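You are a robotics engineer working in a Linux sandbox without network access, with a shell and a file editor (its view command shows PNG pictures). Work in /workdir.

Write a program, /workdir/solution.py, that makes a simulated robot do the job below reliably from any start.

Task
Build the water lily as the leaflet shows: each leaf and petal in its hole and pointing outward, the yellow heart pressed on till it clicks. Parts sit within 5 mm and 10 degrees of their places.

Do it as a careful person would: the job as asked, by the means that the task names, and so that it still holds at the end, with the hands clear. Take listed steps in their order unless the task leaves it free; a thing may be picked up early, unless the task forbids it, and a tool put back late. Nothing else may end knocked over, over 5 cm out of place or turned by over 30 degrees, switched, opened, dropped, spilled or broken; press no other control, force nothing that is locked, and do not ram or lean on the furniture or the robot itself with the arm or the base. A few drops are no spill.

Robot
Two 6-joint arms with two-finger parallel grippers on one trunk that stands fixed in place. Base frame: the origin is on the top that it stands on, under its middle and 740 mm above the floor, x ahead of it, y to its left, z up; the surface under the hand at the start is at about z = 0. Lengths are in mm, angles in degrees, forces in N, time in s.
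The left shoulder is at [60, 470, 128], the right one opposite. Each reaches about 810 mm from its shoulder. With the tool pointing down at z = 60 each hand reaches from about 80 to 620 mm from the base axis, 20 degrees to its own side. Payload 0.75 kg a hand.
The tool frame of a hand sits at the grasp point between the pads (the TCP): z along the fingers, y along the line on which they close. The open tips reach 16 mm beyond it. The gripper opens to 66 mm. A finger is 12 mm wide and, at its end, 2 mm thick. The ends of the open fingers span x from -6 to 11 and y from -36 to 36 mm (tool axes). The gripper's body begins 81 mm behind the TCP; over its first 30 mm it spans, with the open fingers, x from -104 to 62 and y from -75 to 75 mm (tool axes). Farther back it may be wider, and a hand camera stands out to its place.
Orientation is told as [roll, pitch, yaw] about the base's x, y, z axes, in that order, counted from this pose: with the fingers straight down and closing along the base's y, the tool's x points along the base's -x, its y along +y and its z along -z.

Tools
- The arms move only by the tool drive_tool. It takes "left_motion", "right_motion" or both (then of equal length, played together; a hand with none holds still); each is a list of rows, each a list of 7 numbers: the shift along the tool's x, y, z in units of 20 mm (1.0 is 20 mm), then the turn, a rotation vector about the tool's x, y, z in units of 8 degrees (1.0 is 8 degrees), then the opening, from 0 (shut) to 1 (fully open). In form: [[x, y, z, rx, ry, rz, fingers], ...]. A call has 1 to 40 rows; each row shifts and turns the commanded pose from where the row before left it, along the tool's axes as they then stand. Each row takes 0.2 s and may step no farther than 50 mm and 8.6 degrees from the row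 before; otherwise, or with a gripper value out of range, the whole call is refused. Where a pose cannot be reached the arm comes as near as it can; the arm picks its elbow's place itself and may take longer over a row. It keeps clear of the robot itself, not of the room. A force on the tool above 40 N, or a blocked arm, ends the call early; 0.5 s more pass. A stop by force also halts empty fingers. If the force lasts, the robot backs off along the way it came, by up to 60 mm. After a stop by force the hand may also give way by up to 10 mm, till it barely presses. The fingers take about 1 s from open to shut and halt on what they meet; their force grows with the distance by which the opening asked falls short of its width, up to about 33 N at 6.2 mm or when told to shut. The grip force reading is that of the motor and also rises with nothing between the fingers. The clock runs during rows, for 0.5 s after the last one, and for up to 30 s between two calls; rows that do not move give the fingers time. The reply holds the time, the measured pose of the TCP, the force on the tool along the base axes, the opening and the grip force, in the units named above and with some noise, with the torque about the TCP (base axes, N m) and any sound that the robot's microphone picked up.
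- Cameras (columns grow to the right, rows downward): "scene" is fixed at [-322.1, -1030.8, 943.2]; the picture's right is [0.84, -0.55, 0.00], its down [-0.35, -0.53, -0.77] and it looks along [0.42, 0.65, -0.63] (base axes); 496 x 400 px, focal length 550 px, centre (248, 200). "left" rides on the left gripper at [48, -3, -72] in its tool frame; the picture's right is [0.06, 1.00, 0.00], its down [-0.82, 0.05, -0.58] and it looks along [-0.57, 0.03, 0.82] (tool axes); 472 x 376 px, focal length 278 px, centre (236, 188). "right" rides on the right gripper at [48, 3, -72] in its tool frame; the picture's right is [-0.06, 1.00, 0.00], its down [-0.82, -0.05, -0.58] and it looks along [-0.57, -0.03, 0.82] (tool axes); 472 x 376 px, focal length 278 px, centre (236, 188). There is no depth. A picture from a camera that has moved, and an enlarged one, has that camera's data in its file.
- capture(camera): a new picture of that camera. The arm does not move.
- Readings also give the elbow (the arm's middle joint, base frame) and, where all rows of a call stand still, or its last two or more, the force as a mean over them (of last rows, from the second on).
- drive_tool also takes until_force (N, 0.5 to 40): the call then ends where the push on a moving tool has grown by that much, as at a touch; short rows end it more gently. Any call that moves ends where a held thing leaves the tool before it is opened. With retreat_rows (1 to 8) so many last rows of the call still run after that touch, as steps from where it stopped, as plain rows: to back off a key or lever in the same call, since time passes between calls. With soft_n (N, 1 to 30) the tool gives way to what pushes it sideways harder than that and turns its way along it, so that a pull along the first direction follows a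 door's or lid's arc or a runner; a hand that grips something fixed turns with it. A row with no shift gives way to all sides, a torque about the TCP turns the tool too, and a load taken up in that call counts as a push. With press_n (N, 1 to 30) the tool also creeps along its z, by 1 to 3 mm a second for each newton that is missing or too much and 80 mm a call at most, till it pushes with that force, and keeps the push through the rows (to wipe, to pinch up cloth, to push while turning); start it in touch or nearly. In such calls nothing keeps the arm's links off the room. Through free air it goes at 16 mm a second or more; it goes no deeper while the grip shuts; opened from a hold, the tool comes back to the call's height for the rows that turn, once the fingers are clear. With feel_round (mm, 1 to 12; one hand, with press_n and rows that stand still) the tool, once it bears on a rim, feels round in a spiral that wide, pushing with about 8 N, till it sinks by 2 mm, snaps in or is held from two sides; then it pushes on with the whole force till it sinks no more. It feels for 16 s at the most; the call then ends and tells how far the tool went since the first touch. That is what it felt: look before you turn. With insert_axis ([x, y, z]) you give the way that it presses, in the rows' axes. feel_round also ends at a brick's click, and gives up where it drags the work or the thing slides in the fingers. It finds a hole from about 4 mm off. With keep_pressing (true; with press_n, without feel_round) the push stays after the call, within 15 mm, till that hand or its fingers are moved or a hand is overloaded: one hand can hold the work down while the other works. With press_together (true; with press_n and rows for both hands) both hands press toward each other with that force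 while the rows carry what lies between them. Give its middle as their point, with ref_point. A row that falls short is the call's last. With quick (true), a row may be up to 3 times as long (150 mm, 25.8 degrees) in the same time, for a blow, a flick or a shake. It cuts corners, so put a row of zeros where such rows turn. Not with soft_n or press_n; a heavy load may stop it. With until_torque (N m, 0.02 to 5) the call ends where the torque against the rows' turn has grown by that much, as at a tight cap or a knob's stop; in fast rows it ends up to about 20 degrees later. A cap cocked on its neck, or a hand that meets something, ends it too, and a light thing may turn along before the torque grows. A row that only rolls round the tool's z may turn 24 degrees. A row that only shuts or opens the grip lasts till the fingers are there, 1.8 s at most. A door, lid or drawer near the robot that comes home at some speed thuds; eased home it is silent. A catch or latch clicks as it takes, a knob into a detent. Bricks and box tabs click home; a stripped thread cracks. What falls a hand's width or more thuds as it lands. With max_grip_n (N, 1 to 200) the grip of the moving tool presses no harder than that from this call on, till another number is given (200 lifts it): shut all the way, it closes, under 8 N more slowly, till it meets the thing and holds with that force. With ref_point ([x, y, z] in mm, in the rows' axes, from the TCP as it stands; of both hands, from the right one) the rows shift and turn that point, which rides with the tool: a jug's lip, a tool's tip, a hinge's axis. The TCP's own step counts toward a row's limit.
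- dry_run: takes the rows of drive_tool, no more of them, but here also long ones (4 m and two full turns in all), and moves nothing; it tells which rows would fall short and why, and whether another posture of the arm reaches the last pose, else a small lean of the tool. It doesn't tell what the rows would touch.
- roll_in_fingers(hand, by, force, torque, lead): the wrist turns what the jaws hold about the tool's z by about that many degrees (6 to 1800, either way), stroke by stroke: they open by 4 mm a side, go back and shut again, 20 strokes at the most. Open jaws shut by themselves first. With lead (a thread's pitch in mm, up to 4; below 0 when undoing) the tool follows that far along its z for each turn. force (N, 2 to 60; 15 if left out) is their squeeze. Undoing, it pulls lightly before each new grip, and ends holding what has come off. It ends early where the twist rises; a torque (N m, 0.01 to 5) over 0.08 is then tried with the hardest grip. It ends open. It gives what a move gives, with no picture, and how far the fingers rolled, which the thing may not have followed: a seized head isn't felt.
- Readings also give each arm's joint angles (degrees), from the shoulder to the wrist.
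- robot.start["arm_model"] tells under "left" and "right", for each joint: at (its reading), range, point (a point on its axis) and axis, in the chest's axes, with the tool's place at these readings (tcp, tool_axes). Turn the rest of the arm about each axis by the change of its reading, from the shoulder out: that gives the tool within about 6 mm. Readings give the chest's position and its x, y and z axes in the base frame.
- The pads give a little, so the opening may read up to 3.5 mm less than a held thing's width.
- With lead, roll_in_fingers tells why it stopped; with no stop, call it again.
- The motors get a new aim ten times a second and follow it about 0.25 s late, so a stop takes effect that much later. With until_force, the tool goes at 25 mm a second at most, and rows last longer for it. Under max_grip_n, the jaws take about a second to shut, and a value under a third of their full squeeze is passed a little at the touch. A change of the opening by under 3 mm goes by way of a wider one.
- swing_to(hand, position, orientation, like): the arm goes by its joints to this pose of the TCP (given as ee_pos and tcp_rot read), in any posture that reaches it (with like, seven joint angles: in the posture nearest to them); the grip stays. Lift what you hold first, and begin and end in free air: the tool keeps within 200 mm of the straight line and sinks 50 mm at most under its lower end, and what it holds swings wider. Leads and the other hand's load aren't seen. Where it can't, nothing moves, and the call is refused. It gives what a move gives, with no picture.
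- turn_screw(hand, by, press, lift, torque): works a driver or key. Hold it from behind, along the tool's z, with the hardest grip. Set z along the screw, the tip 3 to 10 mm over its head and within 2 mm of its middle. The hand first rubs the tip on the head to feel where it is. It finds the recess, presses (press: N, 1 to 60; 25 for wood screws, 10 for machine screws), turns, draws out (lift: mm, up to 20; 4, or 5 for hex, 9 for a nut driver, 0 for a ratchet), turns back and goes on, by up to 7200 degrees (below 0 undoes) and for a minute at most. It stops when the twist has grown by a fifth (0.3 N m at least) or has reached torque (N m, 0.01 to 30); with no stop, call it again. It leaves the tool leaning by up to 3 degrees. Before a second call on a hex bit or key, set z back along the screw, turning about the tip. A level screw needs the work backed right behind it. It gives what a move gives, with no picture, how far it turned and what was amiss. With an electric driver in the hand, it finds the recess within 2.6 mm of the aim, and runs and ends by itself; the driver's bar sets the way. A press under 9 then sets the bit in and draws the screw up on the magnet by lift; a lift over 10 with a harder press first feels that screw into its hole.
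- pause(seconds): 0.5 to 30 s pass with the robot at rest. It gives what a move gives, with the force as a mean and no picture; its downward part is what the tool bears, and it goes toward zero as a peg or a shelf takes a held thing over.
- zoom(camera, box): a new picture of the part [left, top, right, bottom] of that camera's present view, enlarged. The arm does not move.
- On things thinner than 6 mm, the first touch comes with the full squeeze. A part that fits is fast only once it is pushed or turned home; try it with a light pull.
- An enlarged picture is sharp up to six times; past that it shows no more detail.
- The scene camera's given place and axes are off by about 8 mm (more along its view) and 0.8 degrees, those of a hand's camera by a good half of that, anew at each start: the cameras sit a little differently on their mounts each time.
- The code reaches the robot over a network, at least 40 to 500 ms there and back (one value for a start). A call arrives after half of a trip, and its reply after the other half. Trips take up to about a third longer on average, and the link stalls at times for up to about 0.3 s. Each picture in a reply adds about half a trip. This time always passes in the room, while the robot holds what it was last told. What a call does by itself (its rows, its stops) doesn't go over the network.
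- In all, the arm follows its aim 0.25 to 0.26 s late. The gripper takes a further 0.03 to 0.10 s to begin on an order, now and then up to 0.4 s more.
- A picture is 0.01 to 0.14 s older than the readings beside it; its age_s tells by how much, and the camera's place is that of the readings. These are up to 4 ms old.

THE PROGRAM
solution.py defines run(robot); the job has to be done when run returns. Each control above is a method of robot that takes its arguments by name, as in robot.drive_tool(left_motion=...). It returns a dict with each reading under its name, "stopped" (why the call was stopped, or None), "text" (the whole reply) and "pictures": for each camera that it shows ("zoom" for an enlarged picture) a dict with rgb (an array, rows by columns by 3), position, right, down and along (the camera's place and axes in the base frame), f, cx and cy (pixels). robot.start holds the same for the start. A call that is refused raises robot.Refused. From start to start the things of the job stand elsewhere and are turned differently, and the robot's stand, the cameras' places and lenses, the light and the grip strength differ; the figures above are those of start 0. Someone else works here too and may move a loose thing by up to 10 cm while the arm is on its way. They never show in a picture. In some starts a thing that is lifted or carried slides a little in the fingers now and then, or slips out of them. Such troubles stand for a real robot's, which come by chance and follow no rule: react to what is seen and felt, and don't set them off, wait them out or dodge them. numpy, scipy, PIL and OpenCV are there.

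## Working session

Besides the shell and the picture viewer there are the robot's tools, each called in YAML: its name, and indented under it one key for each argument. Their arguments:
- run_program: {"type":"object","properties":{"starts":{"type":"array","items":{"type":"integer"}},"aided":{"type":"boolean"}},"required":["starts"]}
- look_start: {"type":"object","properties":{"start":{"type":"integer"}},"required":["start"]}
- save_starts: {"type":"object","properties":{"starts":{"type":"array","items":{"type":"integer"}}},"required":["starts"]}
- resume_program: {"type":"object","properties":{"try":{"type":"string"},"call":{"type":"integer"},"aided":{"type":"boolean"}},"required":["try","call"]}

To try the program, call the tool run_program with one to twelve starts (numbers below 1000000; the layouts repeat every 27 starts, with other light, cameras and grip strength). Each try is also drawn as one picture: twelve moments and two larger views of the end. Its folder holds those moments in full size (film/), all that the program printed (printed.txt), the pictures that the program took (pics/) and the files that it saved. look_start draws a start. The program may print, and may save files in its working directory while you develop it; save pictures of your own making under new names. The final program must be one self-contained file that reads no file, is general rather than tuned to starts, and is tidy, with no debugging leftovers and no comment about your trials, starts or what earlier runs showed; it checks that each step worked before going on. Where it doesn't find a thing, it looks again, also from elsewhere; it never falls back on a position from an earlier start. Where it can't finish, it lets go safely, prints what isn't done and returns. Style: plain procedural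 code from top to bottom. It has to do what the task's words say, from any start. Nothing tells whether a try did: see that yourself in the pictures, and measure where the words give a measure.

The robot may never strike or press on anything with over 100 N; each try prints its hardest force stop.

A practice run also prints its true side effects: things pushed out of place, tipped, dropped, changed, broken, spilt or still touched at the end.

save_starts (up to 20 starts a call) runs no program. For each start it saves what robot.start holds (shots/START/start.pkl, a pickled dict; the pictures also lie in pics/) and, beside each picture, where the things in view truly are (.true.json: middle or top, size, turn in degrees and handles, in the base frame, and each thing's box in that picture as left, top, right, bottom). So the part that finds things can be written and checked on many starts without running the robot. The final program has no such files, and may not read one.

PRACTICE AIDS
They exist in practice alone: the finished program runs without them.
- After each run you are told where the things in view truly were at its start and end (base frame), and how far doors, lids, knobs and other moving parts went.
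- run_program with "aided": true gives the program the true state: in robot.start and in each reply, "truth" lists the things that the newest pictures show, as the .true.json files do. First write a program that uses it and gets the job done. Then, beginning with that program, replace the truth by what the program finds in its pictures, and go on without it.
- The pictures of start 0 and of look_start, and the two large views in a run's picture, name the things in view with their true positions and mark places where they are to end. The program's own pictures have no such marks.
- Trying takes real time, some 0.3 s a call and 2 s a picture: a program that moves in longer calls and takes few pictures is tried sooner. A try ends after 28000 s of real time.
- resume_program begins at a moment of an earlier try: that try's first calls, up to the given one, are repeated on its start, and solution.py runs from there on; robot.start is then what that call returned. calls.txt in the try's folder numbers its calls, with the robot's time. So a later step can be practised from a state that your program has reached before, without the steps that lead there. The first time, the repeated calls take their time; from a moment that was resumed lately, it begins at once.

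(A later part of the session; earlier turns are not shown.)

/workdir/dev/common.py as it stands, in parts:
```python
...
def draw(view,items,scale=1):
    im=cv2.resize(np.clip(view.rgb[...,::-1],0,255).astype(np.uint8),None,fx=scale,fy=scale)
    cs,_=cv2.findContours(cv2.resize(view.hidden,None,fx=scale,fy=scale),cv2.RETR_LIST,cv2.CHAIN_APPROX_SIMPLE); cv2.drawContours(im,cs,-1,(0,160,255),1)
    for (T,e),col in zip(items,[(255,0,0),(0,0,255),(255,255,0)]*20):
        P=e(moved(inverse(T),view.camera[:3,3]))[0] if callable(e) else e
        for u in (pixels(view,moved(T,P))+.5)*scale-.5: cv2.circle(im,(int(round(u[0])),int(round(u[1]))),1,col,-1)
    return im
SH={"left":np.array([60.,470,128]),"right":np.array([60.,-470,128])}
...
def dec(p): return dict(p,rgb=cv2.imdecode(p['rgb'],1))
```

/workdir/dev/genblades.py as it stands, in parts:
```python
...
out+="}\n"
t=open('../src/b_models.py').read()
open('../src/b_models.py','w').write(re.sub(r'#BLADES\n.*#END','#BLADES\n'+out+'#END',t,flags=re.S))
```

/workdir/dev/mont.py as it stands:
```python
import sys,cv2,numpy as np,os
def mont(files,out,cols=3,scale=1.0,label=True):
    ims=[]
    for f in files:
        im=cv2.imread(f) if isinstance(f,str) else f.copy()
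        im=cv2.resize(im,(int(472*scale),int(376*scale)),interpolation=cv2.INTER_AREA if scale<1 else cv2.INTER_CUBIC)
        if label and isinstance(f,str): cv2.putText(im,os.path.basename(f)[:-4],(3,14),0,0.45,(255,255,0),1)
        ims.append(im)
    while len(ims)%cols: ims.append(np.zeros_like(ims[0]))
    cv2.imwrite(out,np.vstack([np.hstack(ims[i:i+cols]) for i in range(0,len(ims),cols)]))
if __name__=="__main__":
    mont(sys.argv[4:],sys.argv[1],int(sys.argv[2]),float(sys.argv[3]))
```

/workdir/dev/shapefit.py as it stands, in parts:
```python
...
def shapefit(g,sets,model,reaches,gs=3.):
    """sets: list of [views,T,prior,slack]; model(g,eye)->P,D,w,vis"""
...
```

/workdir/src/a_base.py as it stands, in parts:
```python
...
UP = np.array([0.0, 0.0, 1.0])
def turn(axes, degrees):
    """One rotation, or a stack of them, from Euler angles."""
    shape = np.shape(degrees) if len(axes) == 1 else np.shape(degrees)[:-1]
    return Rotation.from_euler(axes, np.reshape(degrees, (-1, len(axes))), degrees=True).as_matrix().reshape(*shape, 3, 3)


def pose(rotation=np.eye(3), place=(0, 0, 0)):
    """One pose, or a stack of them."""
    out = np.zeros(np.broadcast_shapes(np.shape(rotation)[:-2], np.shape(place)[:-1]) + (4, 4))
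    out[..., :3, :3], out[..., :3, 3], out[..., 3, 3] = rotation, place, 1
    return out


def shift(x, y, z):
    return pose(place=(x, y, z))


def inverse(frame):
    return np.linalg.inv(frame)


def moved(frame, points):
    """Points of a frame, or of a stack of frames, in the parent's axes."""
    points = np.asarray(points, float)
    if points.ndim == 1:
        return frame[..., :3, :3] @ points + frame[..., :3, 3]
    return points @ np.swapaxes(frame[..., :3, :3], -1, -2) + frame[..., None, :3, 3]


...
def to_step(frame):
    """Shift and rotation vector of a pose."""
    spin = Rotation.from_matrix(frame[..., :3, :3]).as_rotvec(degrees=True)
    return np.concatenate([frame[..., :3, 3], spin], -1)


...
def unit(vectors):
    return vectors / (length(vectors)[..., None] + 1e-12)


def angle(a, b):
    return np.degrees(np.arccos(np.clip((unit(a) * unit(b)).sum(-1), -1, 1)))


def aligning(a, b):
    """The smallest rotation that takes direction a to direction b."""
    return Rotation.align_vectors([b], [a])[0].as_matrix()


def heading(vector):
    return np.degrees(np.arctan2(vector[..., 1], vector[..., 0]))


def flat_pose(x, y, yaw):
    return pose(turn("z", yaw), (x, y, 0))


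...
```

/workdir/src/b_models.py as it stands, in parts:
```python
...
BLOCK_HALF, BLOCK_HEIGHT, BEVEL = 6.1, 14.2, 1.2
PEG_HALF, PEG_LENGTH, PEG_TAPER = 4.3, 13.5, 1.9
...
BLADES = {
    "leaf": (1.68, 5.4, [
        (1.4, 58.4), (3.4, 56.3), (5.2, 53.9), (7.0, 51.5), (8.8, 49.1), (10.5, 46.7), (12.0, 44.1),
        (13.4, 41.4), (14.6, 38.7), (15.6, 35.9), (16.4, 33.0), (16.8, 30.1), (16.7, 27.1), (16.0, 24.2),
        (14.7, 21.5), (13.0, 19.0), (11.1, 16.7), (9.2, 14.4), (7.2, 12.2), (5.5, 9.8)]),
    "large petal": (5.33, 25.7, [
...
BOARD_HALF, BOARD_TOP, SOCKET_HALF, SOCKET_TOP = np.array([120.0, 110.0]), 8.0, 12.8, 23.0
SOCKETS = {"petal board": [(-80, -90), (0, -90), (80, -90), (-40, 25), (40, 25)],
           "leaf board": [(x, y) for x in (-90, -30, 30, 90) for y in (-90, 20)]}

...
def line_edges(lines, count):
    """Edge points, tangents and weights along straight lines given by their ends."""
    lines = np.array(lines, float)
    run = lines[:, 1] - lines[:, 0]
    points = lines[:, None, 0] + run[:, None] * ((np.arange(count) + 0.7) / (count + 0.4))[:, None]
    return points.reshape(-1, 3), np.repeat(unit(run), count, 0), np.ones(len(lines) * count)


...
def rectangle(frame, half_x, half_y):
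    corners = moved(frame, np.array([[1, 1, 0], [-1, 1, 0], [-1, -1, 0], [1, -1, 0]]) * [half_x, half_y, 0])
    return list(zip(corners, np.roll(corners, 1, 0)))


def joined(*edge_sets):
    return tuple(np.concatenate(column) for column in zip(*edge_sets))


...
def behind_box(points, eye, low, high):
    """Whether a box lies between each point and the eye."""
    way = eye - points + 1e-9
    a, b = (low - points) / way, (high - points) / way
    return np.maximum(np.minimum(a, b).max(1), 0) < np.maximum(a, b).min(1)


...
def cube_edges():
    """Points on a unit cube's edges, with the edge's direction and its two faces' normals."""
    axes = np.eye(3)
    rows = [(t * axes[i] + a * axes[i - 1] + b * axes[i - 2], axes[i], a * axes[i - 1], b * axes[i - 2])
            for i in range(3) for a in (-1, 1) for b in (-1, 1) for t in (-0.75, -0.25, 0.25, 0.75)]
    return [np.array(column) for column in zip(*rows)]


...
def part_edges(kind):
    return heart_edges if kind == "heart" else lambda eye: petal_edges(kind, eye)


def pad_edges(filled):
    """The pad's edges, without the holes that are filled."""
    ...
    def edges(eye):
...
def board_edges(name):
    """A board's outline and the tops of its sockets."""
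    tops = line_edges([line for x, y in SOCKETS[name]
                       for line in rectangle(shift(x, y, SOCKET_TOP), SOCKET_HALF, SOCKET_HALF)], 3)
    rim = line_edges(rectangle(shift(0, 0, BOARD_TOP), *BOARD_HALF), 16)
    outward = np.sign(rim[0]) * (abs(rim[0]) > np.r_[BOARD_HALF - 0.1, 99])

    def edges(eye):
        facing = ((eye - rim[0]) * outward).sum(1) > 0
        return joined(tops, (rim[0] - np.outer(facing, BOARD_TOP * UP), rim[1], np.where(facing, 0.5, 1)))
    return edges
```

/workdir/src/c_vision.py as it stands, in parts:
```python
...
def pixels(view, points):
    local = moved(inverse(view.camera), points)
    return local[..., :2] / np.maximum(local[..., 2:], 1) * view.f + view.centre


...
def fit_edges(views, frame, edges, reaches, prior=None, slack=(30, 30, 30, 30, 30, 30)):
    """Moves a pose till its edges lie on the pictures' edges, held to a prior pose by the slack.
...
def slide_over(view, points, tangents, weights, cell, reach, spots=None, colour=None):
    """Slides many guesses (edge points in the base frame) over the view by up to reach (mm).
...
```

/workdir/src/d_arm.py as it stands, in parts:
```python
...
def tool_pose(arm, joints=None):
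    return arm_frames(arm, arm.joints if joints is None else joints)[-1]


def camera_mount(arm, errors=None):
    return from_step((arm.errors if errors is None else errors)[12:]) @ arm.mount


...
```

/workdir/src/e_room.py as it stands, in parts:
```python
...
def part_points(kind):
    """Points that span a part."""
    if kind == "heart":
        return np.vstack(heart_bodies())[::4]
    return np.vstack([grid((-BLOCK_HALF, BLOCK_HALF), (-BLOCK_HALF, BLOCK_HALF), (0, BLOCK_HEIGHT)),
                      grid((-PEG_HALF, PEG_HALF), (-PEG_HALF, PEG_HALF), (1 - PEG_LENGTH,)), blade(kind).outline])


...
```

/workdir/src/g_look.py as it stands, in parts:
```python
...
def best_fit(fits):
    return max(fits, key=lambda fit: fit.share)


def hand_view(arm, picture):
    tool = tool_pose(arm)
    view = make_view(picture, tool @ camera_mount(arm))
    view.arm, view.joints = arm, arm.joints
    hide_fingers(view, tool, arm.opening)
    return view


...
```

View /workdir/tmp/m.png

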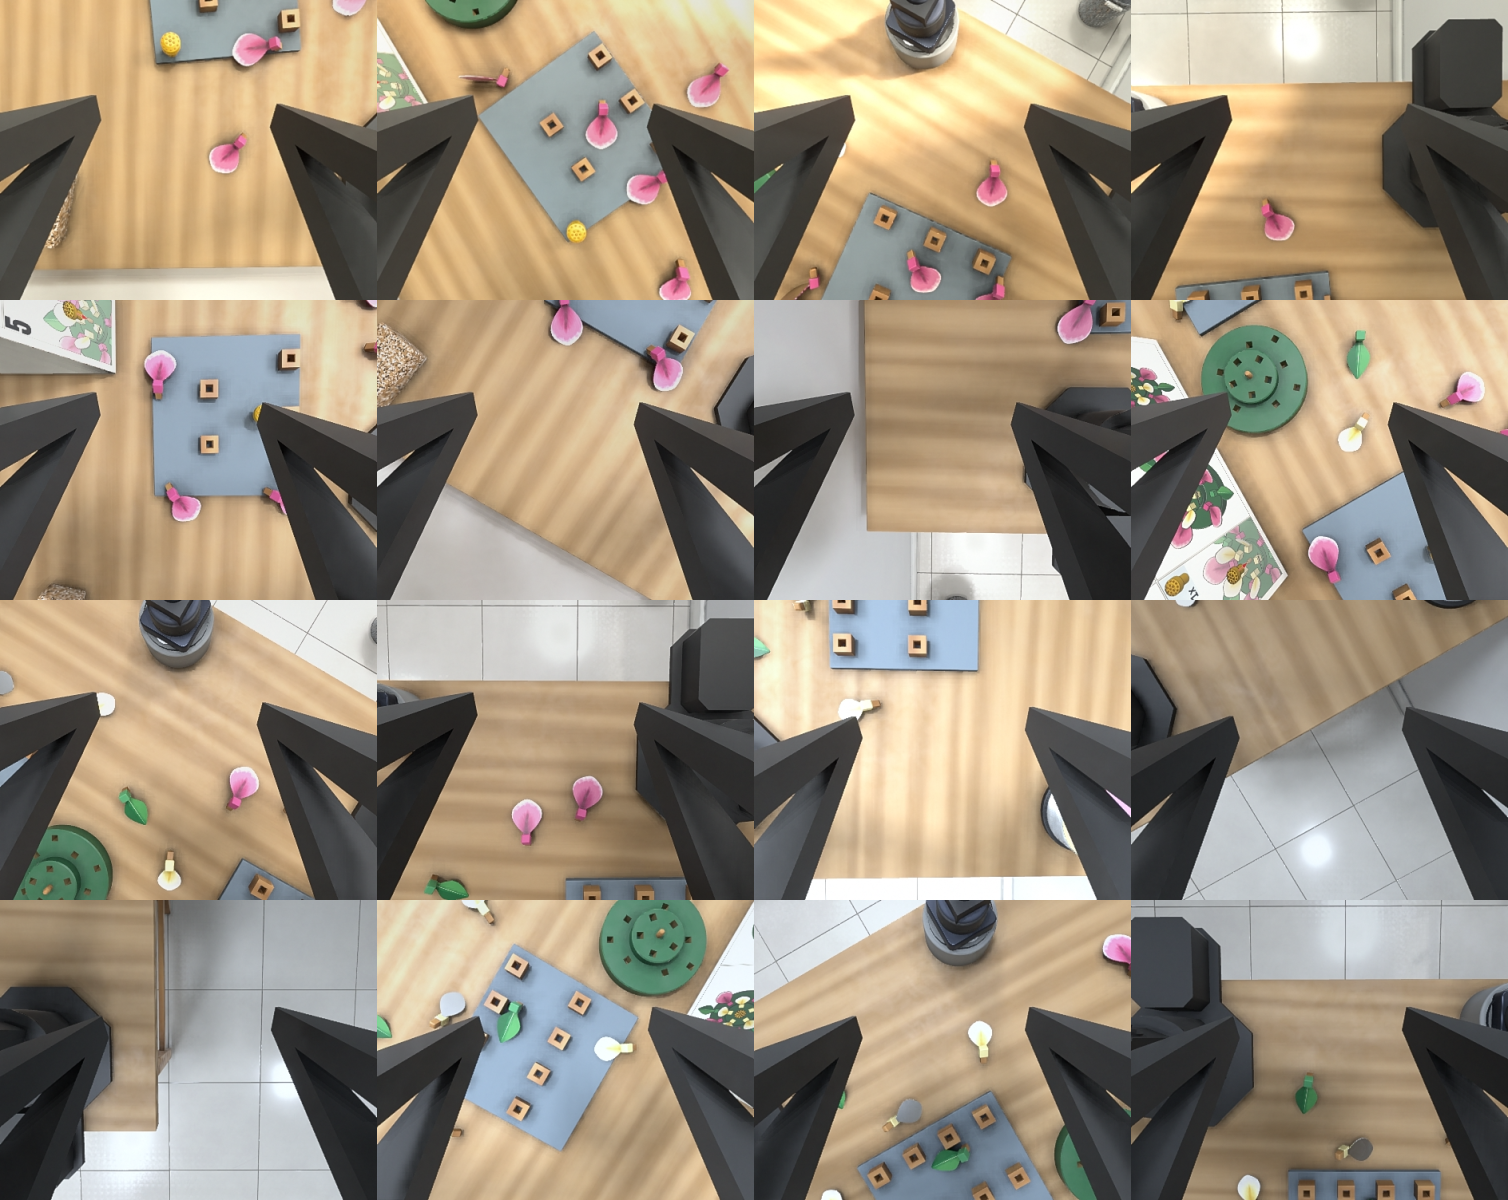

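```bash
cd /workdir; cat > src/h_calib.py <<'E'
# ---------------------------------------------------------------- calibrating the arms
# The pad and the boards lie flat on the table, so seeing them from several postures tells each
# arm's errors: six joint offsets, six of its base and six of its camera's mount.

ERROR_SPREAD = np.array([1, 1, 1, 3, 3, 3, 8, 8, 1.5, 0.4, 0.4, 0.4, 0.4, 0.2, 0.5, 0.4, 0.4, 0.4])
SIGHTING_NOISE = np.array([0.3, 0.3, 0.4, 0.15, 0.15, 0.1])


def adjust(job):
    """Fits the arms' errors and the fixtures' places to all sightings. Gives the misfit that is left."""
    marks = list({id(sighting.mark): sighting.mark for sighting in job.sightings}.values())

    def misfits(values):
        for mark, place in zip(marks, values[36:].reshape(-1, 3)):
            mark.place, mark.pose = place, flat_pose(*place)
        rows = []
        for arm, errors in zip(job.arms, values[:36].reshape(2, 18)):
            arm.errors = errors
            rows.append(errors / ERROR_SPREAD)
            own = [sighting for sighting in job.sightings if sighting.arm is arm]
            if own:
                seen = tool_pose(arm, np.array([s.joints for s in own])) @ camera_mount(arm) @ [s.seen for s in own]
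                steps = to_step(inverse([s.mark.pose for s in own]) @ seen)
                rows += [s.weight @ step for s, step in zip(own, steps)]
        return np.concatenate(rows)

    start = np.concatenate([arm.errors for arm in job.arms] + [mark.place for mark in marks])
    return np.square(misfits(least_squares(misfits, start, method="lm", ftol=1e-4).x)).sum()


def note_sighting(job, name, view, fit):
    """Adds a sighting; where it disagrees with the earlier ones, the thing has been moved."""
    fresh = Record(place=np.r_[fit.pose[:2, 3], heading(fit.pose[:3, 0])])
    spread = np.diag(SIGHTING_NOISE ** 2) + inverse(fit.firmness + 1e-3 * np.eye(6))
    sighting = Record(arm=view.arm, joints=view.joints, seen=inverse(view.camera) @ fit.pose,
                      weight=inverse(np.linalg.cholesky(spread)), mark=job.marks.get(name, fresh))
    job.sightings.append(sighting)
    misfit = adjust(job)
    if misfit > job.misfit + 40:
        sighting.mark = fresh
        misfit = adjust(job)
    job.marks[name], job.misfit = sighting.mark, misfit
    job.fixtures.update({name: mark.pose for name, mark in job.marks.items()})


def fixture_edges(job, name):
    return pad_edges(job.filled) if name == "pad" else board_edges(name)


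def search_fixture(view, edges, guess, yaws, reach):
    """Searches a view for the pad or a board near a guessed pose."""
    ray = unit(guess[:3, 3] - view.camera[:3, 3])
    guesses, sets = [], []
    for frame in guess @ pose(turn("z", yaws)):
        points, tangents, weights = edges(moved(inverse(frame), view.camera[:3, 3]))
        some = np.linspace(0, len(points) - 1, 150).astype(int)
        for depth in np.linspace(-0.4, 0.4, 5) * reach:
            guesses.append(shift(*ray * depth) @ frame)
            sets.append((moved(guesses[-1], points[some]), tangents[some] @ frame[:3, :3].T, weights[some]))
    scores, shifts = slide_over(view, *map(np.array, zip(*sets)), 2.5, reach)
    starts = [shift(*shifts[i]) @ guesses[i] for i in np.argsort(-scores)[:8]]
    return best_fit(fit_edges([view], start, edges, (6, 6, 4, 4, 3, 2, 2, 1, 1, 0.5, 0.5), slack=(30, 30, 30, 4, 4, 4))
                    for start in starts)


E
cat > dev/data9.py <<'E'
from common import *
def things(l): return l["truth"]["things"] if isinstance(l["truth"],dict) else l["truth"]
STARTS=(108,111,114,116,117,118,119,120,121,123,127,134)
def load(s,cal=True):
    L=pickle.load(open(f'/workdir/runs/009_start{s}/log.pkl','rb'))
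    arms=[Record(name=h,shoulder=SH[h],mount=[l for l in L if l['hand']==h][0]['mount'],errors=np.zeros(18),held=None,opening=66) for h in SH]
    job=Record(arms=arms,sightings=[],marks={},misfit=0,fixtures={},filled=set(),parts=[])
    if cal:
        e,job.fixtures,job.W=pickle.load(open(f'/workdir/tmp/cal{s}.pkl','rb'))
        for a,x in zip(arms,e): a.errors=x
    return job,L
def view_of(job,l):
    a=job.arms[l['hand']=='right']; a.joints=l['joints']; a.opening=l['opening']; return hand_view(a,dec(l['pic']))
if __name__=="__main__":
  for s in map(int,sys.argv[1:]):
    job,L=load(s,False); T={}; o=[]; t0=time.time()
    for l in L:
        for t in things(l): T[t['name']]=t
        if l['tag'] in('b','p'):
            name='pad' if l['tag']=='p' else 'petal board' if l['hand']=='left' else 'leaf board'
            t=T['lily pad' if name=='pad' else name]; v=view_of(job,l)
            if name in job.fixtures: f=search_fixture(v,fixture_edges(job,name),job.fixtures[name],np.arange(-8,9,4),70)
            else: f=search_fixture(v,fixture_edges(job,name),flat_pose(t['centre'][0]+15,t['centre'][1]-15,0),np.arange(0,360,5),80)
            if f.share>.55: note_sighting(job,name,v,f)
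            o.append('%s%.2f/%.0f'%(l['tag'],f.share,job.misfit))
    A=np.array([T['lily pad' if n=='pad' else n]['centre'][:2] for n in job.fixtures]); B=np.array([f[:2,3] for f in job.fixtures.values()])
    r=least_squares(lambda x:(moved(flat_pose(*x),np.c_[A,0*A[:,0]])[:,:2]-B).ravel(),np.zeros(3))
    print(s,' '.join(o),len({id(x.mark) for x in job.sightings}),r.x,abs(r.fun).max().round(1),round(time.time()-t0))
    pickle.dump(([a.errors for a in job.arms],job.fixtures,flat_pose(*r.x)),open(f'/workdir/tmp/cal{s}.pkl','wb'))
E
cd dev; python data9.py 108 111 114 116 117 118 & python data9.py 119 120 121 123 127 134; wait
```

```text
108 b0.39/0 p0.93/1 p0.93/2 b0.75/2 b0.76/2 p0.94/4 b0.80/5 p0.93/6 p0.94/7 b0.90/9 b0.91/10 p0.92/11 3 [ 0.73  0.23 -0.4 ] 0.5 6
111 b0.57/1 p0.93/1 p0.94/3 b0.83/28 b0.76/51 p0.94/60 b0.85/61 p0.95/62 p0.94/63 b0.88/64 b0.88/66 p0.95/68 3 [ 5.59 -1.91  0.04] 0.7 6
114 b0.68/1 p0.92/3 p0.93/4 b0.78/27 b0.72/50 p0.91/59 b0.87/59 p0.94/61 p0.95/61 b0.93/62 b0.95/63 p0.94/63 3 [-0.49 -0.44  0.09] 0.8 6
116 b0.51/0 p0.93/1 p0.94/3 b0.54/3 b0.73/6 p0.94/7 b0.80/7 p0.94/9 p0.94/10 b0.87/11 b0.88/12 p0.93/13 3 [-2.3  -0.24  0.02] 0.4 6
117 b0.52/0 p0.92/1 p0.92/2 b0.63/2 b0.72/4 p0.88/6 b0.92/10 p0.93/13 p0.95/14 b0.93/14 b0.89/16 p0.93/18 3 [-8.19  2.56  0.5 ] 0.7 6
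118 b0.68/1 p0.93/2 p0.93/3 b0.69/20 b0.70/26 p0.91/30 b0.81/32 p0.94/35 p0.94/37 b0.87/38 b0.90/39 p0.94/40 3 [3.96 0.95 0.45] 0.6 5
119 b0.70/1 p0.93/2 p0.94/2 b0.75/2 b0.68/4 p0.94/5 b0.89/5 p0.93/7 p0.93/7 b0.85/8 b0.89/10 p0.93/10 3 [-1.72  1.65  0.53] 0.3 6
120 b0.56/0 p0.92/1 p0.93/2 b0.78/2 b0.71/4 p0.92/5 b0.86/7 p0.95/8 p0.95/10 b0.87/11 b0.91/13 p0.94/13 4 [0.17 1.61 0.37] 0.8 6
121 b0.70/0 p0.92/4 p0.94/6 b0.77/30 b0.76/42 p0.94/45 b0.84/46 p0.91/50 p0.92/52 b0.92/54 b0.93/56 p0.91/63 3 [ 2.19 -0.25 -0.17] 1.0 5
123 b0.59/1 p0.93/18 p0.94/26 b0.74/37 b0.71/50 p0.94/58 b0.87/58 p0.94/59 p0.94/59 b0.92/60 b0.93/60 p0.94/62 3 [-4.79  0.11 -0.1 ] 0.5 6
127 b0.59/0 p0.92/4 p0.94/5 b0.78/6 b0.73/10 p0.93/11 b0.87/12 p0.90/13 p0.92/14 b0.95/16 b0.92/17 p0.91/17 4 [-1.89 -0.58 -0.08] 0.4 7
134 b0.60/1 p0.92/17 p0.92/26 b0.73/39 b0.71/53 p0.90/64 b0.80/64 p0.94/67 p0.93/69 b0.90/70 b0.80/71 p0.94/71 3 [0.35 0.71 0.29] 0.1 6
```

```bash
cd /workdir/dev; python - <<'E'
from data9 import *
ims=[]
for s in (108,111,123,120):
    job,L=load(s)
    for l in L:
        if l['tag']=='b' and l['hand']=='right':
            v=view_of(job,l); e=board_edges('leaf board'); f=search_fixture(v,e,job.fixtures['leaf board'],np.arange(-8,9,4),70)
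            print(s,round(f.share,2),to_step(inverse(job.fixtures['leaf board'])@f.pose),np.sqrt(np.diag(inverse(f.firmness))))
            ims.append(draw(v,[(f.pose,e)]))
    print(job.arms[1].errors)
mont(ims[:9],'../tmp/m.png',3,1)
E
```

```text
108 0.61 [ 0.03 -0.31 -2.13  1.61 -0.11 -0.04] [0.19 0.16 0.31 0.21 0.27 0.14]
108 0.76 [-0.05  0.06 -0.17 -0.05  0.    0.05] [0.13 0.16 0.26 0.19 0.18 0.11]
108 0.76 [ 0.07 -0.05 -0.04 -0.04 -0.06 -0.06] [0.14 0.16 0.25 0.19 0.18 0.11]
[ 0.55  0.24 -0.34 -2.93  1.34 -0.11  0.31  0.89  0.25 -0.09 -0.02  0.09 -0.29  0.03 -0.2   0.01 -0.05 -0.  ]
111 0.7 [ 0.05 -3.54  0.03 -0.18 -0.02 -0.01] [0.14 0.14 0.24 0.16 0.18 0.08]
111 0.81 [ 0.25 -0.51 -0.35  0.07 -0.01  0.13] [0.13 0.15 0.26 0.19 0.15 0.09]
111 0.76 [-0.22 -0.49 -0.08  0.1  -0.07 -0.14] [0.13 0.13 0.2  0.15 0.13 0.09]
[ 0.49 -0.47  0.34 -2.32 -1.07 -0.11  0.84  2.95 -1.36 -0.01 -0.13  0.08 -1.14 -0.1  -0.7  -0.07 -0.22 -0.01]
123 0.7 [-0.38 -0.43  0.54 -0.56 -0.1  -0.01] [0.14 0.13 0.23 0.16 0.19 0.08]
123 0.74 [-0.03 -0.18  0.33 -0.21  0.13 -0.02] [0.14 0.16 0.29 0.2  0.18 0.11]
123 0.71 [ 0.21  0.3   0.53 -0.12  0.08 -0.13] [0.14 0.14 0.21 0.17 0.15 0.09]
[ 0.07  0.23 -0.25 -0.59  1.55 -3.   -0.6   0.04  2.    0.25  0.29  0.01  0.37  0.08 -0.57  0.09 -0.38 -0.05]
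120 0.68 [-0.61  0.12 -0.17  0.2  -0.07 -0.  ] [0.15 0.13 0.23 0.16 0.18 0.08]
120 0.78 [ 0.01 -0.04 -0.2   0.05 -0.02  0.02] [0.13 0.15 0.26 0.2  0.16 0.1 ]
120 0.71 [-0.01  0.04 -0.21  0.02 -0.04 -0.02] [0.13 0.13 0.2  0.15 0.14 0.08]
[ 0.55  0.27 -0.57 -0.53 -0.24  2.28  0.22  0.49  0.16 -0.09 -0.07  0.09 -0.13 -0.02 -0.27 -0.02  0.17  0.04]
```

View /workdir/tmp/m.png

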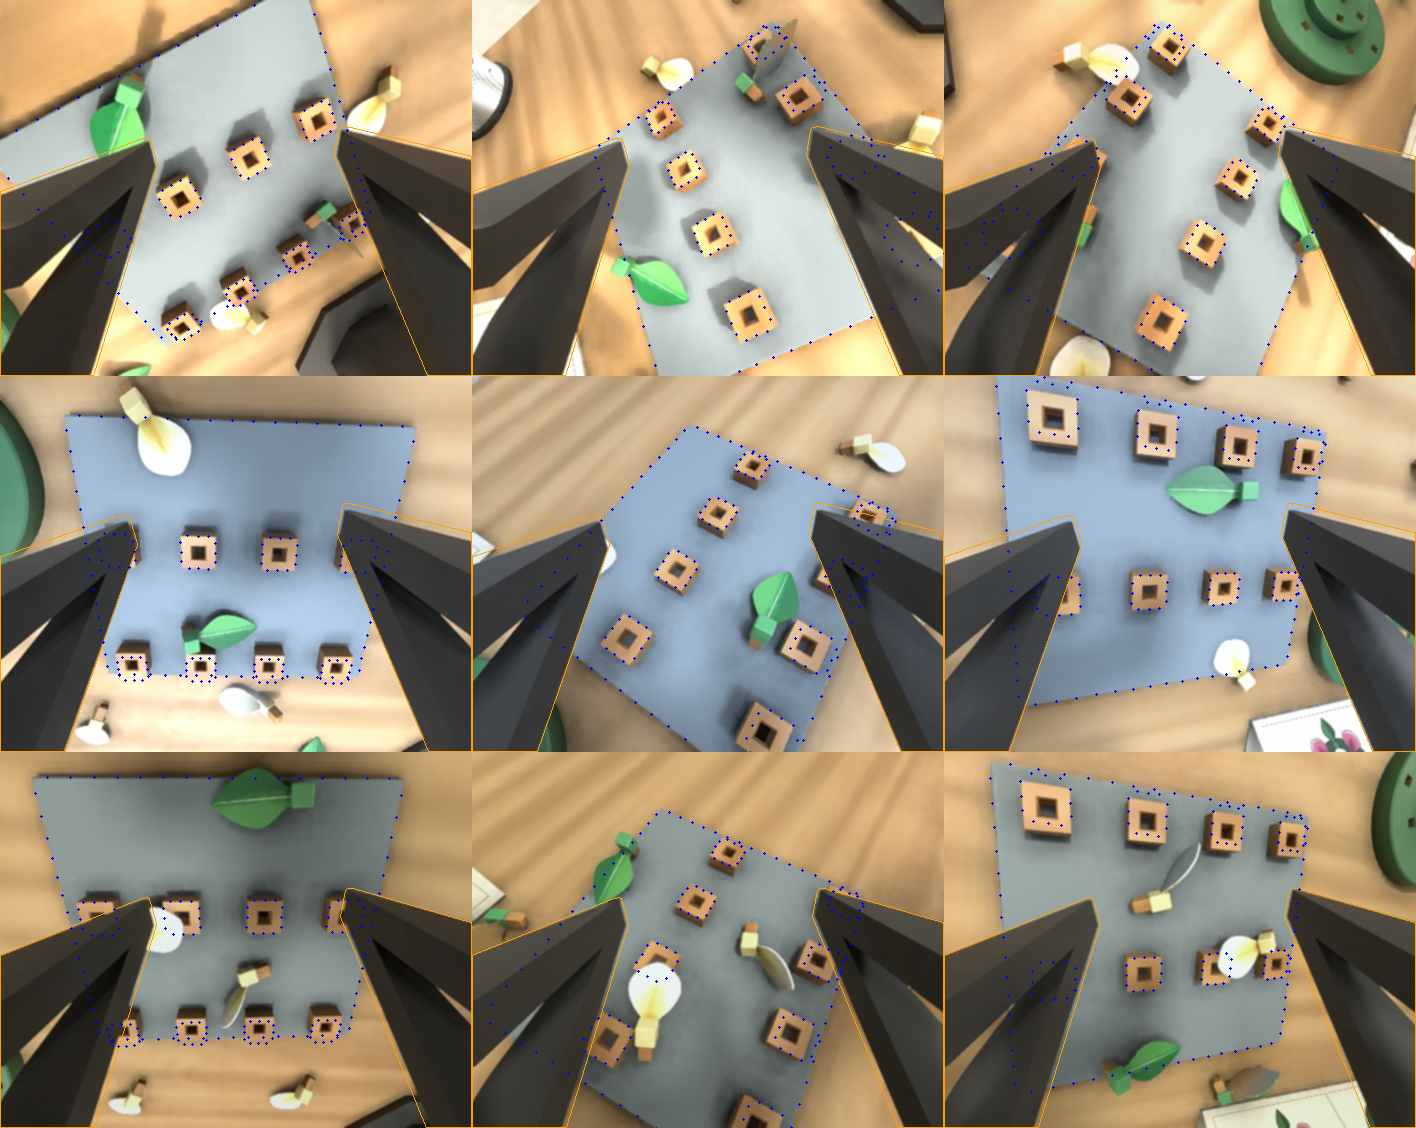

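```bash
cd /workdir/dev; python - <<'E'
from data9 import *
from shapefit import shapefit
for name,g,h in (('petal board',[80,-90,25,12.8,23,4.7,120,110,7.7],'left'),('leaf board',[60,-86,20,12.8,23,4.7,120,110,7.7],'right')):
    def model(g,eye):
        S=[(-g[0],g[1]),(0,g[1]),(g[0],g[1]),(-g[0]/2,g[2]),(g[0]/2,g[2])] if name[0]=='p' else [(x*g[0],y) for x in (-1.5,-.5,.5,1.5) for y in g[1:3]]
        tops=line_edges([l for x,y in S for a in (g[3],g[5]) for l in rectangle(shift(x,y,g[4]),a,a)],3); rim=line_edges(rectangle(shift(0,0,g[8]),g[6],g[7]),16)
        facing=((eye-rim[0])*np.sign(rim[0])*(abs(rim[0])>[g[6]-.1,g[7]-.1,99])).sum(1)>0
        return *joined(tops,rim),np.r_[np.ones(len(tops[0]),bool),~facing]
    sets=[]
    for s in (108,116,117,119,120,127):
        job,L=load(s); sets.append([[view_of(job,l) for l in L if l['tag']=='b' and l['hand']==h],job.fixtures[name],job.fixtures[name],(10,10,.1,.05,.05,3)])
    shapefit(g,sets,model,(4,3,3,2,2,1,1,1,1,1))
E
```

```text
[ 80.19 -90.26  24.92  12.81  23.08   5.19 119.96 109.94   7.85] 
+- [0.06 0.07 0.07 0.03 0.08 0.03 0.07 0.07 0.13] med px 0.19151448929500933
[ 60.17 -85.51  19.79  12.87  22.65   5.15 120.13 110.1    7.46] 
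+- [0.03 0.06 0.06 0.03 0.07 0.03 0.08 0.06 0.13] med px 0.27721155872692904
```

```bash
cd /workdir; python - <<'E'
t=open('src/b_models.py').read()
t=t.replace("for y in (-90, 20)]}","for y in (-85.2, 20)]}")
t=t.replace('''    tops = line_edges([line for x, y in SOCKETS[name]
                       for line in rectangle(shift(x, y, SOCKET_TOP), SOCKET_HALF, SOCKET_HALF)], 3)''','''    tops = line_edges([line for x, y in SOCKETS[name] for half in (SOCKET_HALF, 5.15)
                       for line in rectangle(shift(x, y, SOCKET_TOP), half, half)], 3)''')
open('src/b_models.py','w').write(t)
E
cat > src/j_parts.py <<'E'
# ---------------------------------------------------------------- finding how a part lies

@lru_cache
def aspects(kind):
    """The part as seen from all sides, each in a frame at its middle whose z points to the eye."""
    heights = np.linspace(-0.995, 0.995, 40 if kind == "heart" else 220)
    around = np.arange(len(heights)) * (0 if kind == "heart" else 137.508)
    frames, sets = [], []
    for axes in turn("ZY", np.c_[around, np.degrees(np.arccos(heights))]):
        points, tangents, weights = part_edges(kind)(part_middle(kind) + 200 * axes[:, 2])
        some = np.linspace(0, len(points) - 1, 60).astype(int)
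        frames.append(inverse(pose(axes, part_middle(kind))))
        sets.append((moved(frames[-1], points[some]), tangents[some] @ axes, weights[some]))
    return np.array(frames), *map(np.array, zip(*sets))


def part_middle(kind):
    return part_points(kind).mean(0)


def search_part(view, kind, middle, count=14):
    """The poses in which a part near this point fits the view best."""
    frames, points, tangents, weights = aspects(kind)
    spins = pose(aligning(UP, view.camera[:3, 3] - middle) @ turn("z", np.arange(0, 360, 8)), middle)[:, None]
    guesses = (spins @ frames).reshape(-1, 4, 4)
    points, tangents = moved(spins, points), tangents @ np.swapaxes(spins[..., :3, :3], -1, -2)
    scores, shifts = slide_over(view, points.reshape(len(guesses), -1, 3), tangents.reshape(len(guesses), -1, 3),
                                np.tile(weights, (len(spins), 1)), 1.5, 20)
    guesses, chosen = pose(place=shifts) @ guesses, []
    for guess in guesses[np.argsort(-scores)[:300]]:
        if len(chosen) < count and all(np.sum(guess[:3, :3] * other[:3, :3]) < 2.9 for other in chosen):
            chosen.append(guess)
    fits = [fit_edges([view], guess, part_edges(kind), (3, 3, 2, 2, 1.5, 1, 1), slack=(6, 6, 6, 20, 20, 20)) for guess in chosen]
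    return sorted(fits, key=lambda fit: -fit.share)


E
cd dev; (python data9.py 108 111 114 116 117 118 & python data9.py 119 120 121 123 127 134; wait) | cut -c1-12,85-
cat > label9.py <<'E'
from data9 import *
KIND={'lily leaf':'leaf','lily heart':'heart','large petal':'large petal','small petal':'small petal'}
if __name__=="__main__":
  for s in map(int,sys.argv[1:]):
    job,L=load(s); G={}; out=[]; t0=time.time()
    for i,l in enumerate(L):
        if not isinstance(l['tag'],str): G.setdefault(l['tag'][0],[]).append(i)
    for n,idx in G.items():
        t=L[idx[0]]['tag'][1]; kind=KIND[t['name']]; vs=[view_of(job,L[i]) for i in idx]; c=moved(job.W,np.array(t['centre']))+[0,0,3]
        fs=[fit_edges(vs,f.pose,part_edges(kind),(4,3,3,2,2,1,1,.6,.6)) for v in vs for f in search_part(v,kind,c)[:3]]
        f=best_fit(fs); out.append((kind,idx,f.pose,f.share,t))
    print(s,' '.join('%s%.2f(%d/%d)'%(k[:2],sh,angle(T[:3,2],UP),t['tilt']) for k,_,T,sh,t in out),round(time.time()-t0))
    pickle.dump(out,open(f'../tmp/lab{s}.pkl','wb'))
E
python label9.py 108 111 114 116 117 118 & python label9.py 119 120 121 123 127 134; wait
```

```text
119 b0.86/1 b0.84/10 p0.93/10 3 [-1.97  1.74  0.51] 0.3 6
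120 b0.45/0 b0.91/11 p0.94/12 3 [0.02 1.58 0.35] 0.7 6
121 b0.49/0 16 b0.93/17 p0.91/25 3 [ 2.72  0.47 -0.23] 0.5 6
123 b0.86/1 b0.93/8 p0.94/10 3 [-5.07  0.17 -0.12] 0.5 5
127 b0.35/0  b0.93/10 p0.91/11 3 [-2.23 -0.41 -0.1 ] 0.5 6
134 b0.87/0 5/16 b0.79/17 p0.94/17 3 [-0.38  0.92  0.2 ] 0.2 5
108 b0.87/1  b0.91/10 p0.92/11 3 [ 0.9   0.37 -0.42] 0.5 6
111 b0.58/1 0.88/48 b0.89/50 p0.95/51 3 [ 5.34 -0.88 -0.03] 0.4 6
114 b0.90/1  b0.95/10 p0.94/11 3 [-0.14  0.72  0.04] 0.3 6
116 b0.45/0 12 b0.85/14 p0.93/14 3 [-3.24 -0.23 -0.05] 0.4 6
117 b0.40/0 14 b0.91/16 p0.93/17 3 [-8.3   2.63  0.48] 0.8 7
118 b0.88/1 2 b0.89/13 p0.94/13 3 [3.23 2.31 0.29] 0.2 6
108 la0.59(36/39) he0.77(1/0) la0.64(35/39) la0.61(38/39) la0.56(90/90) sm0.53(57/60) sm0.60(57/60) sm0.42(52/53) le0.73(18/20) le0.59(90/90) 16
111 la0.60(43/46) he0.69(4/0) la0.59(34/39) la0.55(37/39) sm0.50(57/60) sm0.51(56/60) sm0.49(49/53) le0.78(18/20) sm0.54(142/146) 14
114 la0.58(38/39) he0.74(8/0) la0.64(35/39) la0.64(35/39) sm0.50(55/60) le0.67(174/174) sm0.55(58/60) le0.75(25/28) sm0.47(139/146) 13
116 la0.59(44/46) he0.74(0/0) la0.66(36/39) la0.66(38/39) la0.60(46/49) sm0.52(59/60) sm0.55(92/90) le0.61(5/6) le0.79(17/20) sm0.54(56/60) sm0.45(39/43) 19
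117 la0.65(38/39) la0.62(38/39) la0.61(31/33) he0.73(8/0) sm0.45(56/60) sm0.51(66/68) sm0.56(49/53) le0.55(91/90) le0.65(33/37) 15
118 la0.61(35/39) la0.57(152/158) he0.79(7/0) la0.64(36/39) le0.79(18/20) le0.75(18/20) sm0.51(56/60) sm0.44(49/53) 14
119 la0.58(40/39) la0.59(6/3) la0.63(37/39) la0.61(37/39) he0.72(11/0) le0.79(18/20) sm0.56(56/60) sm0.57(49/53) sm0.56(48/53) le0.74(88/90) 19
120 la0.66(43/46) la0.68(89/90) la0.68(35/39) la0.67(35/39) sm0.52(55/60) he0.64(0/0) le0.69(4/6) le0.76(18/20) sm0.48(58/60) sm0.50(91/90) 18
121 la0.63(35/39) la0.54(87/90) la0.74(31/33) la0.59(38/39) he0.80(7/0) sm0.51(56/60) sm0.56(57/60) le0.71(25/28) le0.73(17/20) 14
123 he0.78(0/0) la0.64(43/45) la0.64(38/39) sm0.59(55/60) le0.67(91/90) sm0.49(46/45) sm0.53(76/79) sm0.56(55/60) 12
127 la0.53(156/161) la0.58(160/165) la0.58(44/46) he0.81(0/0) sm0.56(53/60) sm0.55(57/60) le0.82(18/20) le0.73(18/20) sm0.53(58/60) 14
134 he0.69(76/76) la0.60(25/28) la0.62(37/39) la0.60(38/39) sm0.52(54/60) sm0.60(93/90) sm0.56(58/60) sm0.50(53/60) 14
```

```bash
cd /workdir/dev; cat > partfit1.py <<'E'
from data9 import *
from shapefit import shapefit
from scipy.interpolate import CubicSpline
kind=sys.argv[1]
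sets=[]; tr=[]
for s in STARTS:
    if s in (111,121): continue
    job,L=load(s)
    for k,idx,T,sh,t in pickle.load(open(f'../tmp/lab{s}.pkl','rb')):
        if k==kind: sets.append([[view_of(job,L[i]) for i in idx],T,T,(5,5,5,10,10,10)]); tr.append(t)
h0,s0,half=BLADES[kind]; half=np.array(half); n=len(half); K=9
nor=unit(np.gradient(half,axis=0))[:,::-1]*[-1,1]; B=CubicSpline(np.linspace(0,n-1,K),np.eye(K))(np.arange(n))
def outl(g):
    p=half+nor*(B@g[11:])[:,None]; z=g[8]*(p[:,0]/18)**2+g[9]*((p[:,1]-35)/25)**2
    P=np.c_[p,z]; return np.vstack([P[::-1]*[-1,1,1],P])
def box(low,high,bevel,eye):
    points,tangents,fa,fb=cube_edges(); points=(low+high)/2+points*((high-low)/2-bevel); s=unit(eye-points); a,b=(s*fa).sum(1),(s*fb).sum(1); o=(a>0)!=(b>0)
    out=np.where(o[:,None],abs(b)[:,None]*fa+abs(a)[:,None]*fb,fa+fb); return points+bevel*unit(out),tangents,np.where(o,1,.5),o|(np.minimum(a,b)>.15)
def model(g,eye):
    F=pose(turn('x',g[7]),(0,0,g[6])); O=moved(F,outl(g)); D=unit(np.gradient(O,axis=0)); nb=F[:3,2]
    out=np.cross(nb,D); s=unit(eye-O); O=O+g[10]*(np.sign(s@nb)*np.where((s*out).sum(1)>0,-1,1))[:,None]*nb
    lo,hi=np.array([-g[0],-g[1],0]),np.array([g[0],g[1],g[2]]); pl,ph=np.array([-g[4],-g[4],-g[5]]),np.array([g[4],g[4],0])
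    a=box(lo,hi,g[3],eye); b=list(box(pl,ph,.1,eye)); b[3]=b[3]&~behind_box(b[0],eye,lo-.3,hi+.3); S=list(joined(a,b))
    P=moved(inverse(F),S[0]); e=moved(inverse(F),eye); sh=P[:,2]/(P[:,2]-e[2]); c=P+sh[:,None]*(e-P)
    S[3]=S[3]&~((sh>0)&(abs(c[:,0])<np.interp(c[:,1],*half[::-1].T[::-1],left=0,right=0)))
    return joined(S,(O,D,np.ones(len(O)),~behind_box(O,eye,lo-.3,hi+.3)&~behind_box(O,eye,pl,ph)))
g=shapefit(np.r_[BLOCK_HALF,BLOCK_HALF,BLOCK_HEIGHT,BEVEL,PEG_HALF,PEG_LENGTH-PEG_TAPER,h0,s0,0,0,.3,np.zeros(K)],sets,model,(2,2,1.5,1.5,1,1,.7,.7,.7))
print(kind,'tilt err',np.array([angle(s[1][:3,2],UP)-t['tilt'] for s,t in zip(sets,tr)]).round())
O=moved(pose(turn('x',g[7]),(0,0,g[6])),outl(g)); print(O.min(0),O.max(0))
print('lowest blade',np.array([moved(s[1],O)[:,2].min() for s in sets]).round(1)); print('peg',np.array([moved(s[1],np.array([0,g[4],-g[5]]))[2] for s in sets]).round(1))
pickle.dump((g,outl(g)[n:]),open(f'fit1_{kind[:2]}.pkl','wb'))
def e(eye): P,D,w,v=model(g,eye); return P[v],
ims=[]
for s,t in zip(sets,tr):
    if t['tilt']>70 or len(ims)<2:
        for v in s[0]:
            im=draw(v,[(s[1],e)],2); c=(pixels(v,moved(s[1],part_middle(kind)))*2).astype(int); ims.append(cv2.getRectSubPix(im,(560,446),c.astype(float)))
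mont(ims[:8],f'../tmp/{kind[:2]}.png',4,.8)
E
python partfit1.py leaf > ../tmp/o1 & python partfit1.py "large petal" > ../tmp/o2; wait; python partfit1.py "small petal"; cat ../tmp/o1 ../tmp/o2; python -c "
import cv2,numpy as np; cv2.imwrite('../tmp/m.png',np.vstack([cv2.imread(f'../tmp/{k}.png')[:300 if k=='le' else 600] for k in ('le','la','sm')]))"
```

```text
[ 6.57  5.92 14.82  1.34  4.48 11.73  3.9  47.61 -0.14 -0.31  0.49  1.82  1.57  1.44  1.17  0.79  0.39  0.19  0.07  0.07] 
+- [0.02 0.06 0.08 0.14 0.02 0.07 0.9  0.51 0.35 0.59 0.05 0.66 0.56 0.49 0.29 0.03 0.23 0.36 0.44 0.45] med px 0.2475551496472063
small petal tilt err [-0.  1. -0. -0. -0.  0. -0.  0. -0. -0. -1. -1.  1. -0. -1.  0. -0. -1. -0. -1.  1.  0. -1.  0.  0. -0.  1.  0. -0.  1. -0. -1.]
[-18.19   8.4   12.69] [18.19 34.35 41.34]
lowest blade [ 0.2  1.4  8.   1.3  1.7  0.9  0.5 14.1  1.1 23.4  0.5  0.2  9.5  1.6  8.9  1.2  9.1  8.6  0.3  2.2 15.1  0.5 22.6  7.1  0.9  1.4  0.5  9.8  1.8  0.4  1.2  1.3]
peg [-0.5  1.5 -0.2  0.2  0.7 28.3 -0.4 10.3  0.   8.3 -1.3  7.4  2.   0.7 -0.4  0.9  0.9 -0.2 -0.7  0.3 11.5  0.   7.9 15.   0.4  0.3  0.3  9.2  0.7 10.8  0.3 -0.2]
[ 6.49  5.93 14.74  1.48  4.46 12.04  2.01  6.07  0.16 -0.02 -0.08  0.73  0.52  0.47  0.33  0.28  0.24  0.07  0.03  0.11] 
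+- [0.03 0.05 0.1  0.16 0.03 0.12 0.29 0.23 0.26 0.23 0.05 0.09 0.05 0.06 0.05 0.05 0.04 0.05 0.05 0.08] med px 0.30498909784846984
leaf tilt err [-0. -2.  1. -0. -2. -0.  1. -2. -0.  0.  0. -2. -0.  0.  1. -0. -0.]
[-17.07   9.68   3.03] [17.07 58.58  8.23]
lowest blade [ 9.6  7.2  1.8  2.4 21.1  1.8 11.1  0.5  1.2  9.6  1.6 -0.1 24.6  1.7  1.3  2.   9.5]
peg [ 8.7 17.  27.1  9.6  6.7  0.9 18.3  9.   0.7  9.5  1.1  8.9 10.2  1.5 12.2  1.4  8.8]
[ 6.52  5.93 14.89  1.43  4.47 11.58  5.64 24.22  0.09  0.17  0.3   2.04  1.8   1.65  1.26  0.56 -0.04 -0.24 -0.35 -0.28] 
+- [0.02 0.04 0.1  0.12 0.02 0.08 0.32 0.2  0.21 0.37 0.06 0.13 0.12 0.1  0.06 0.03 0.06 0.08 0.1  0.1 ] med px 0.2615225814661901
large petal tilt err [ 0. -0.  1. -1.  0.  1.  0.  0.  0.  0. -1.  0.  0. -0.  0.  0.  1.  0. -0.  0.  0.  0. -1. -0. -0. -0.  0. -1. -0. -0. -1.  0.  0.]
[-23.2    9.96  10.3 ] [23.2  54.71 30.43]
lowest blade [ 1.1  1.5  9.8 -0.5  1.2  0.6  0.2  1.4  9.6  1.1  0.8  2.3  1.   8.8  1.1  9.7  1.2  9.3 34.   1.1  1.1  1.2  1.5  1.1  1.1  0.9  1.2  3.7  1.4  1.7 22.8  1.   1.2]
peg [ 0.1  0.1  9.6 10.   0.3  0.4 -0.8  8.7  9.2  0.6  9.4  1.8  0.6  0.5  0.5 29.9  1.2  8.4 12.5  0.3  0.3  8.6 17.1 -0.  -0.3  3.   0.7 29.2 29.   8.2  8.5  0.4  0.4]
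```

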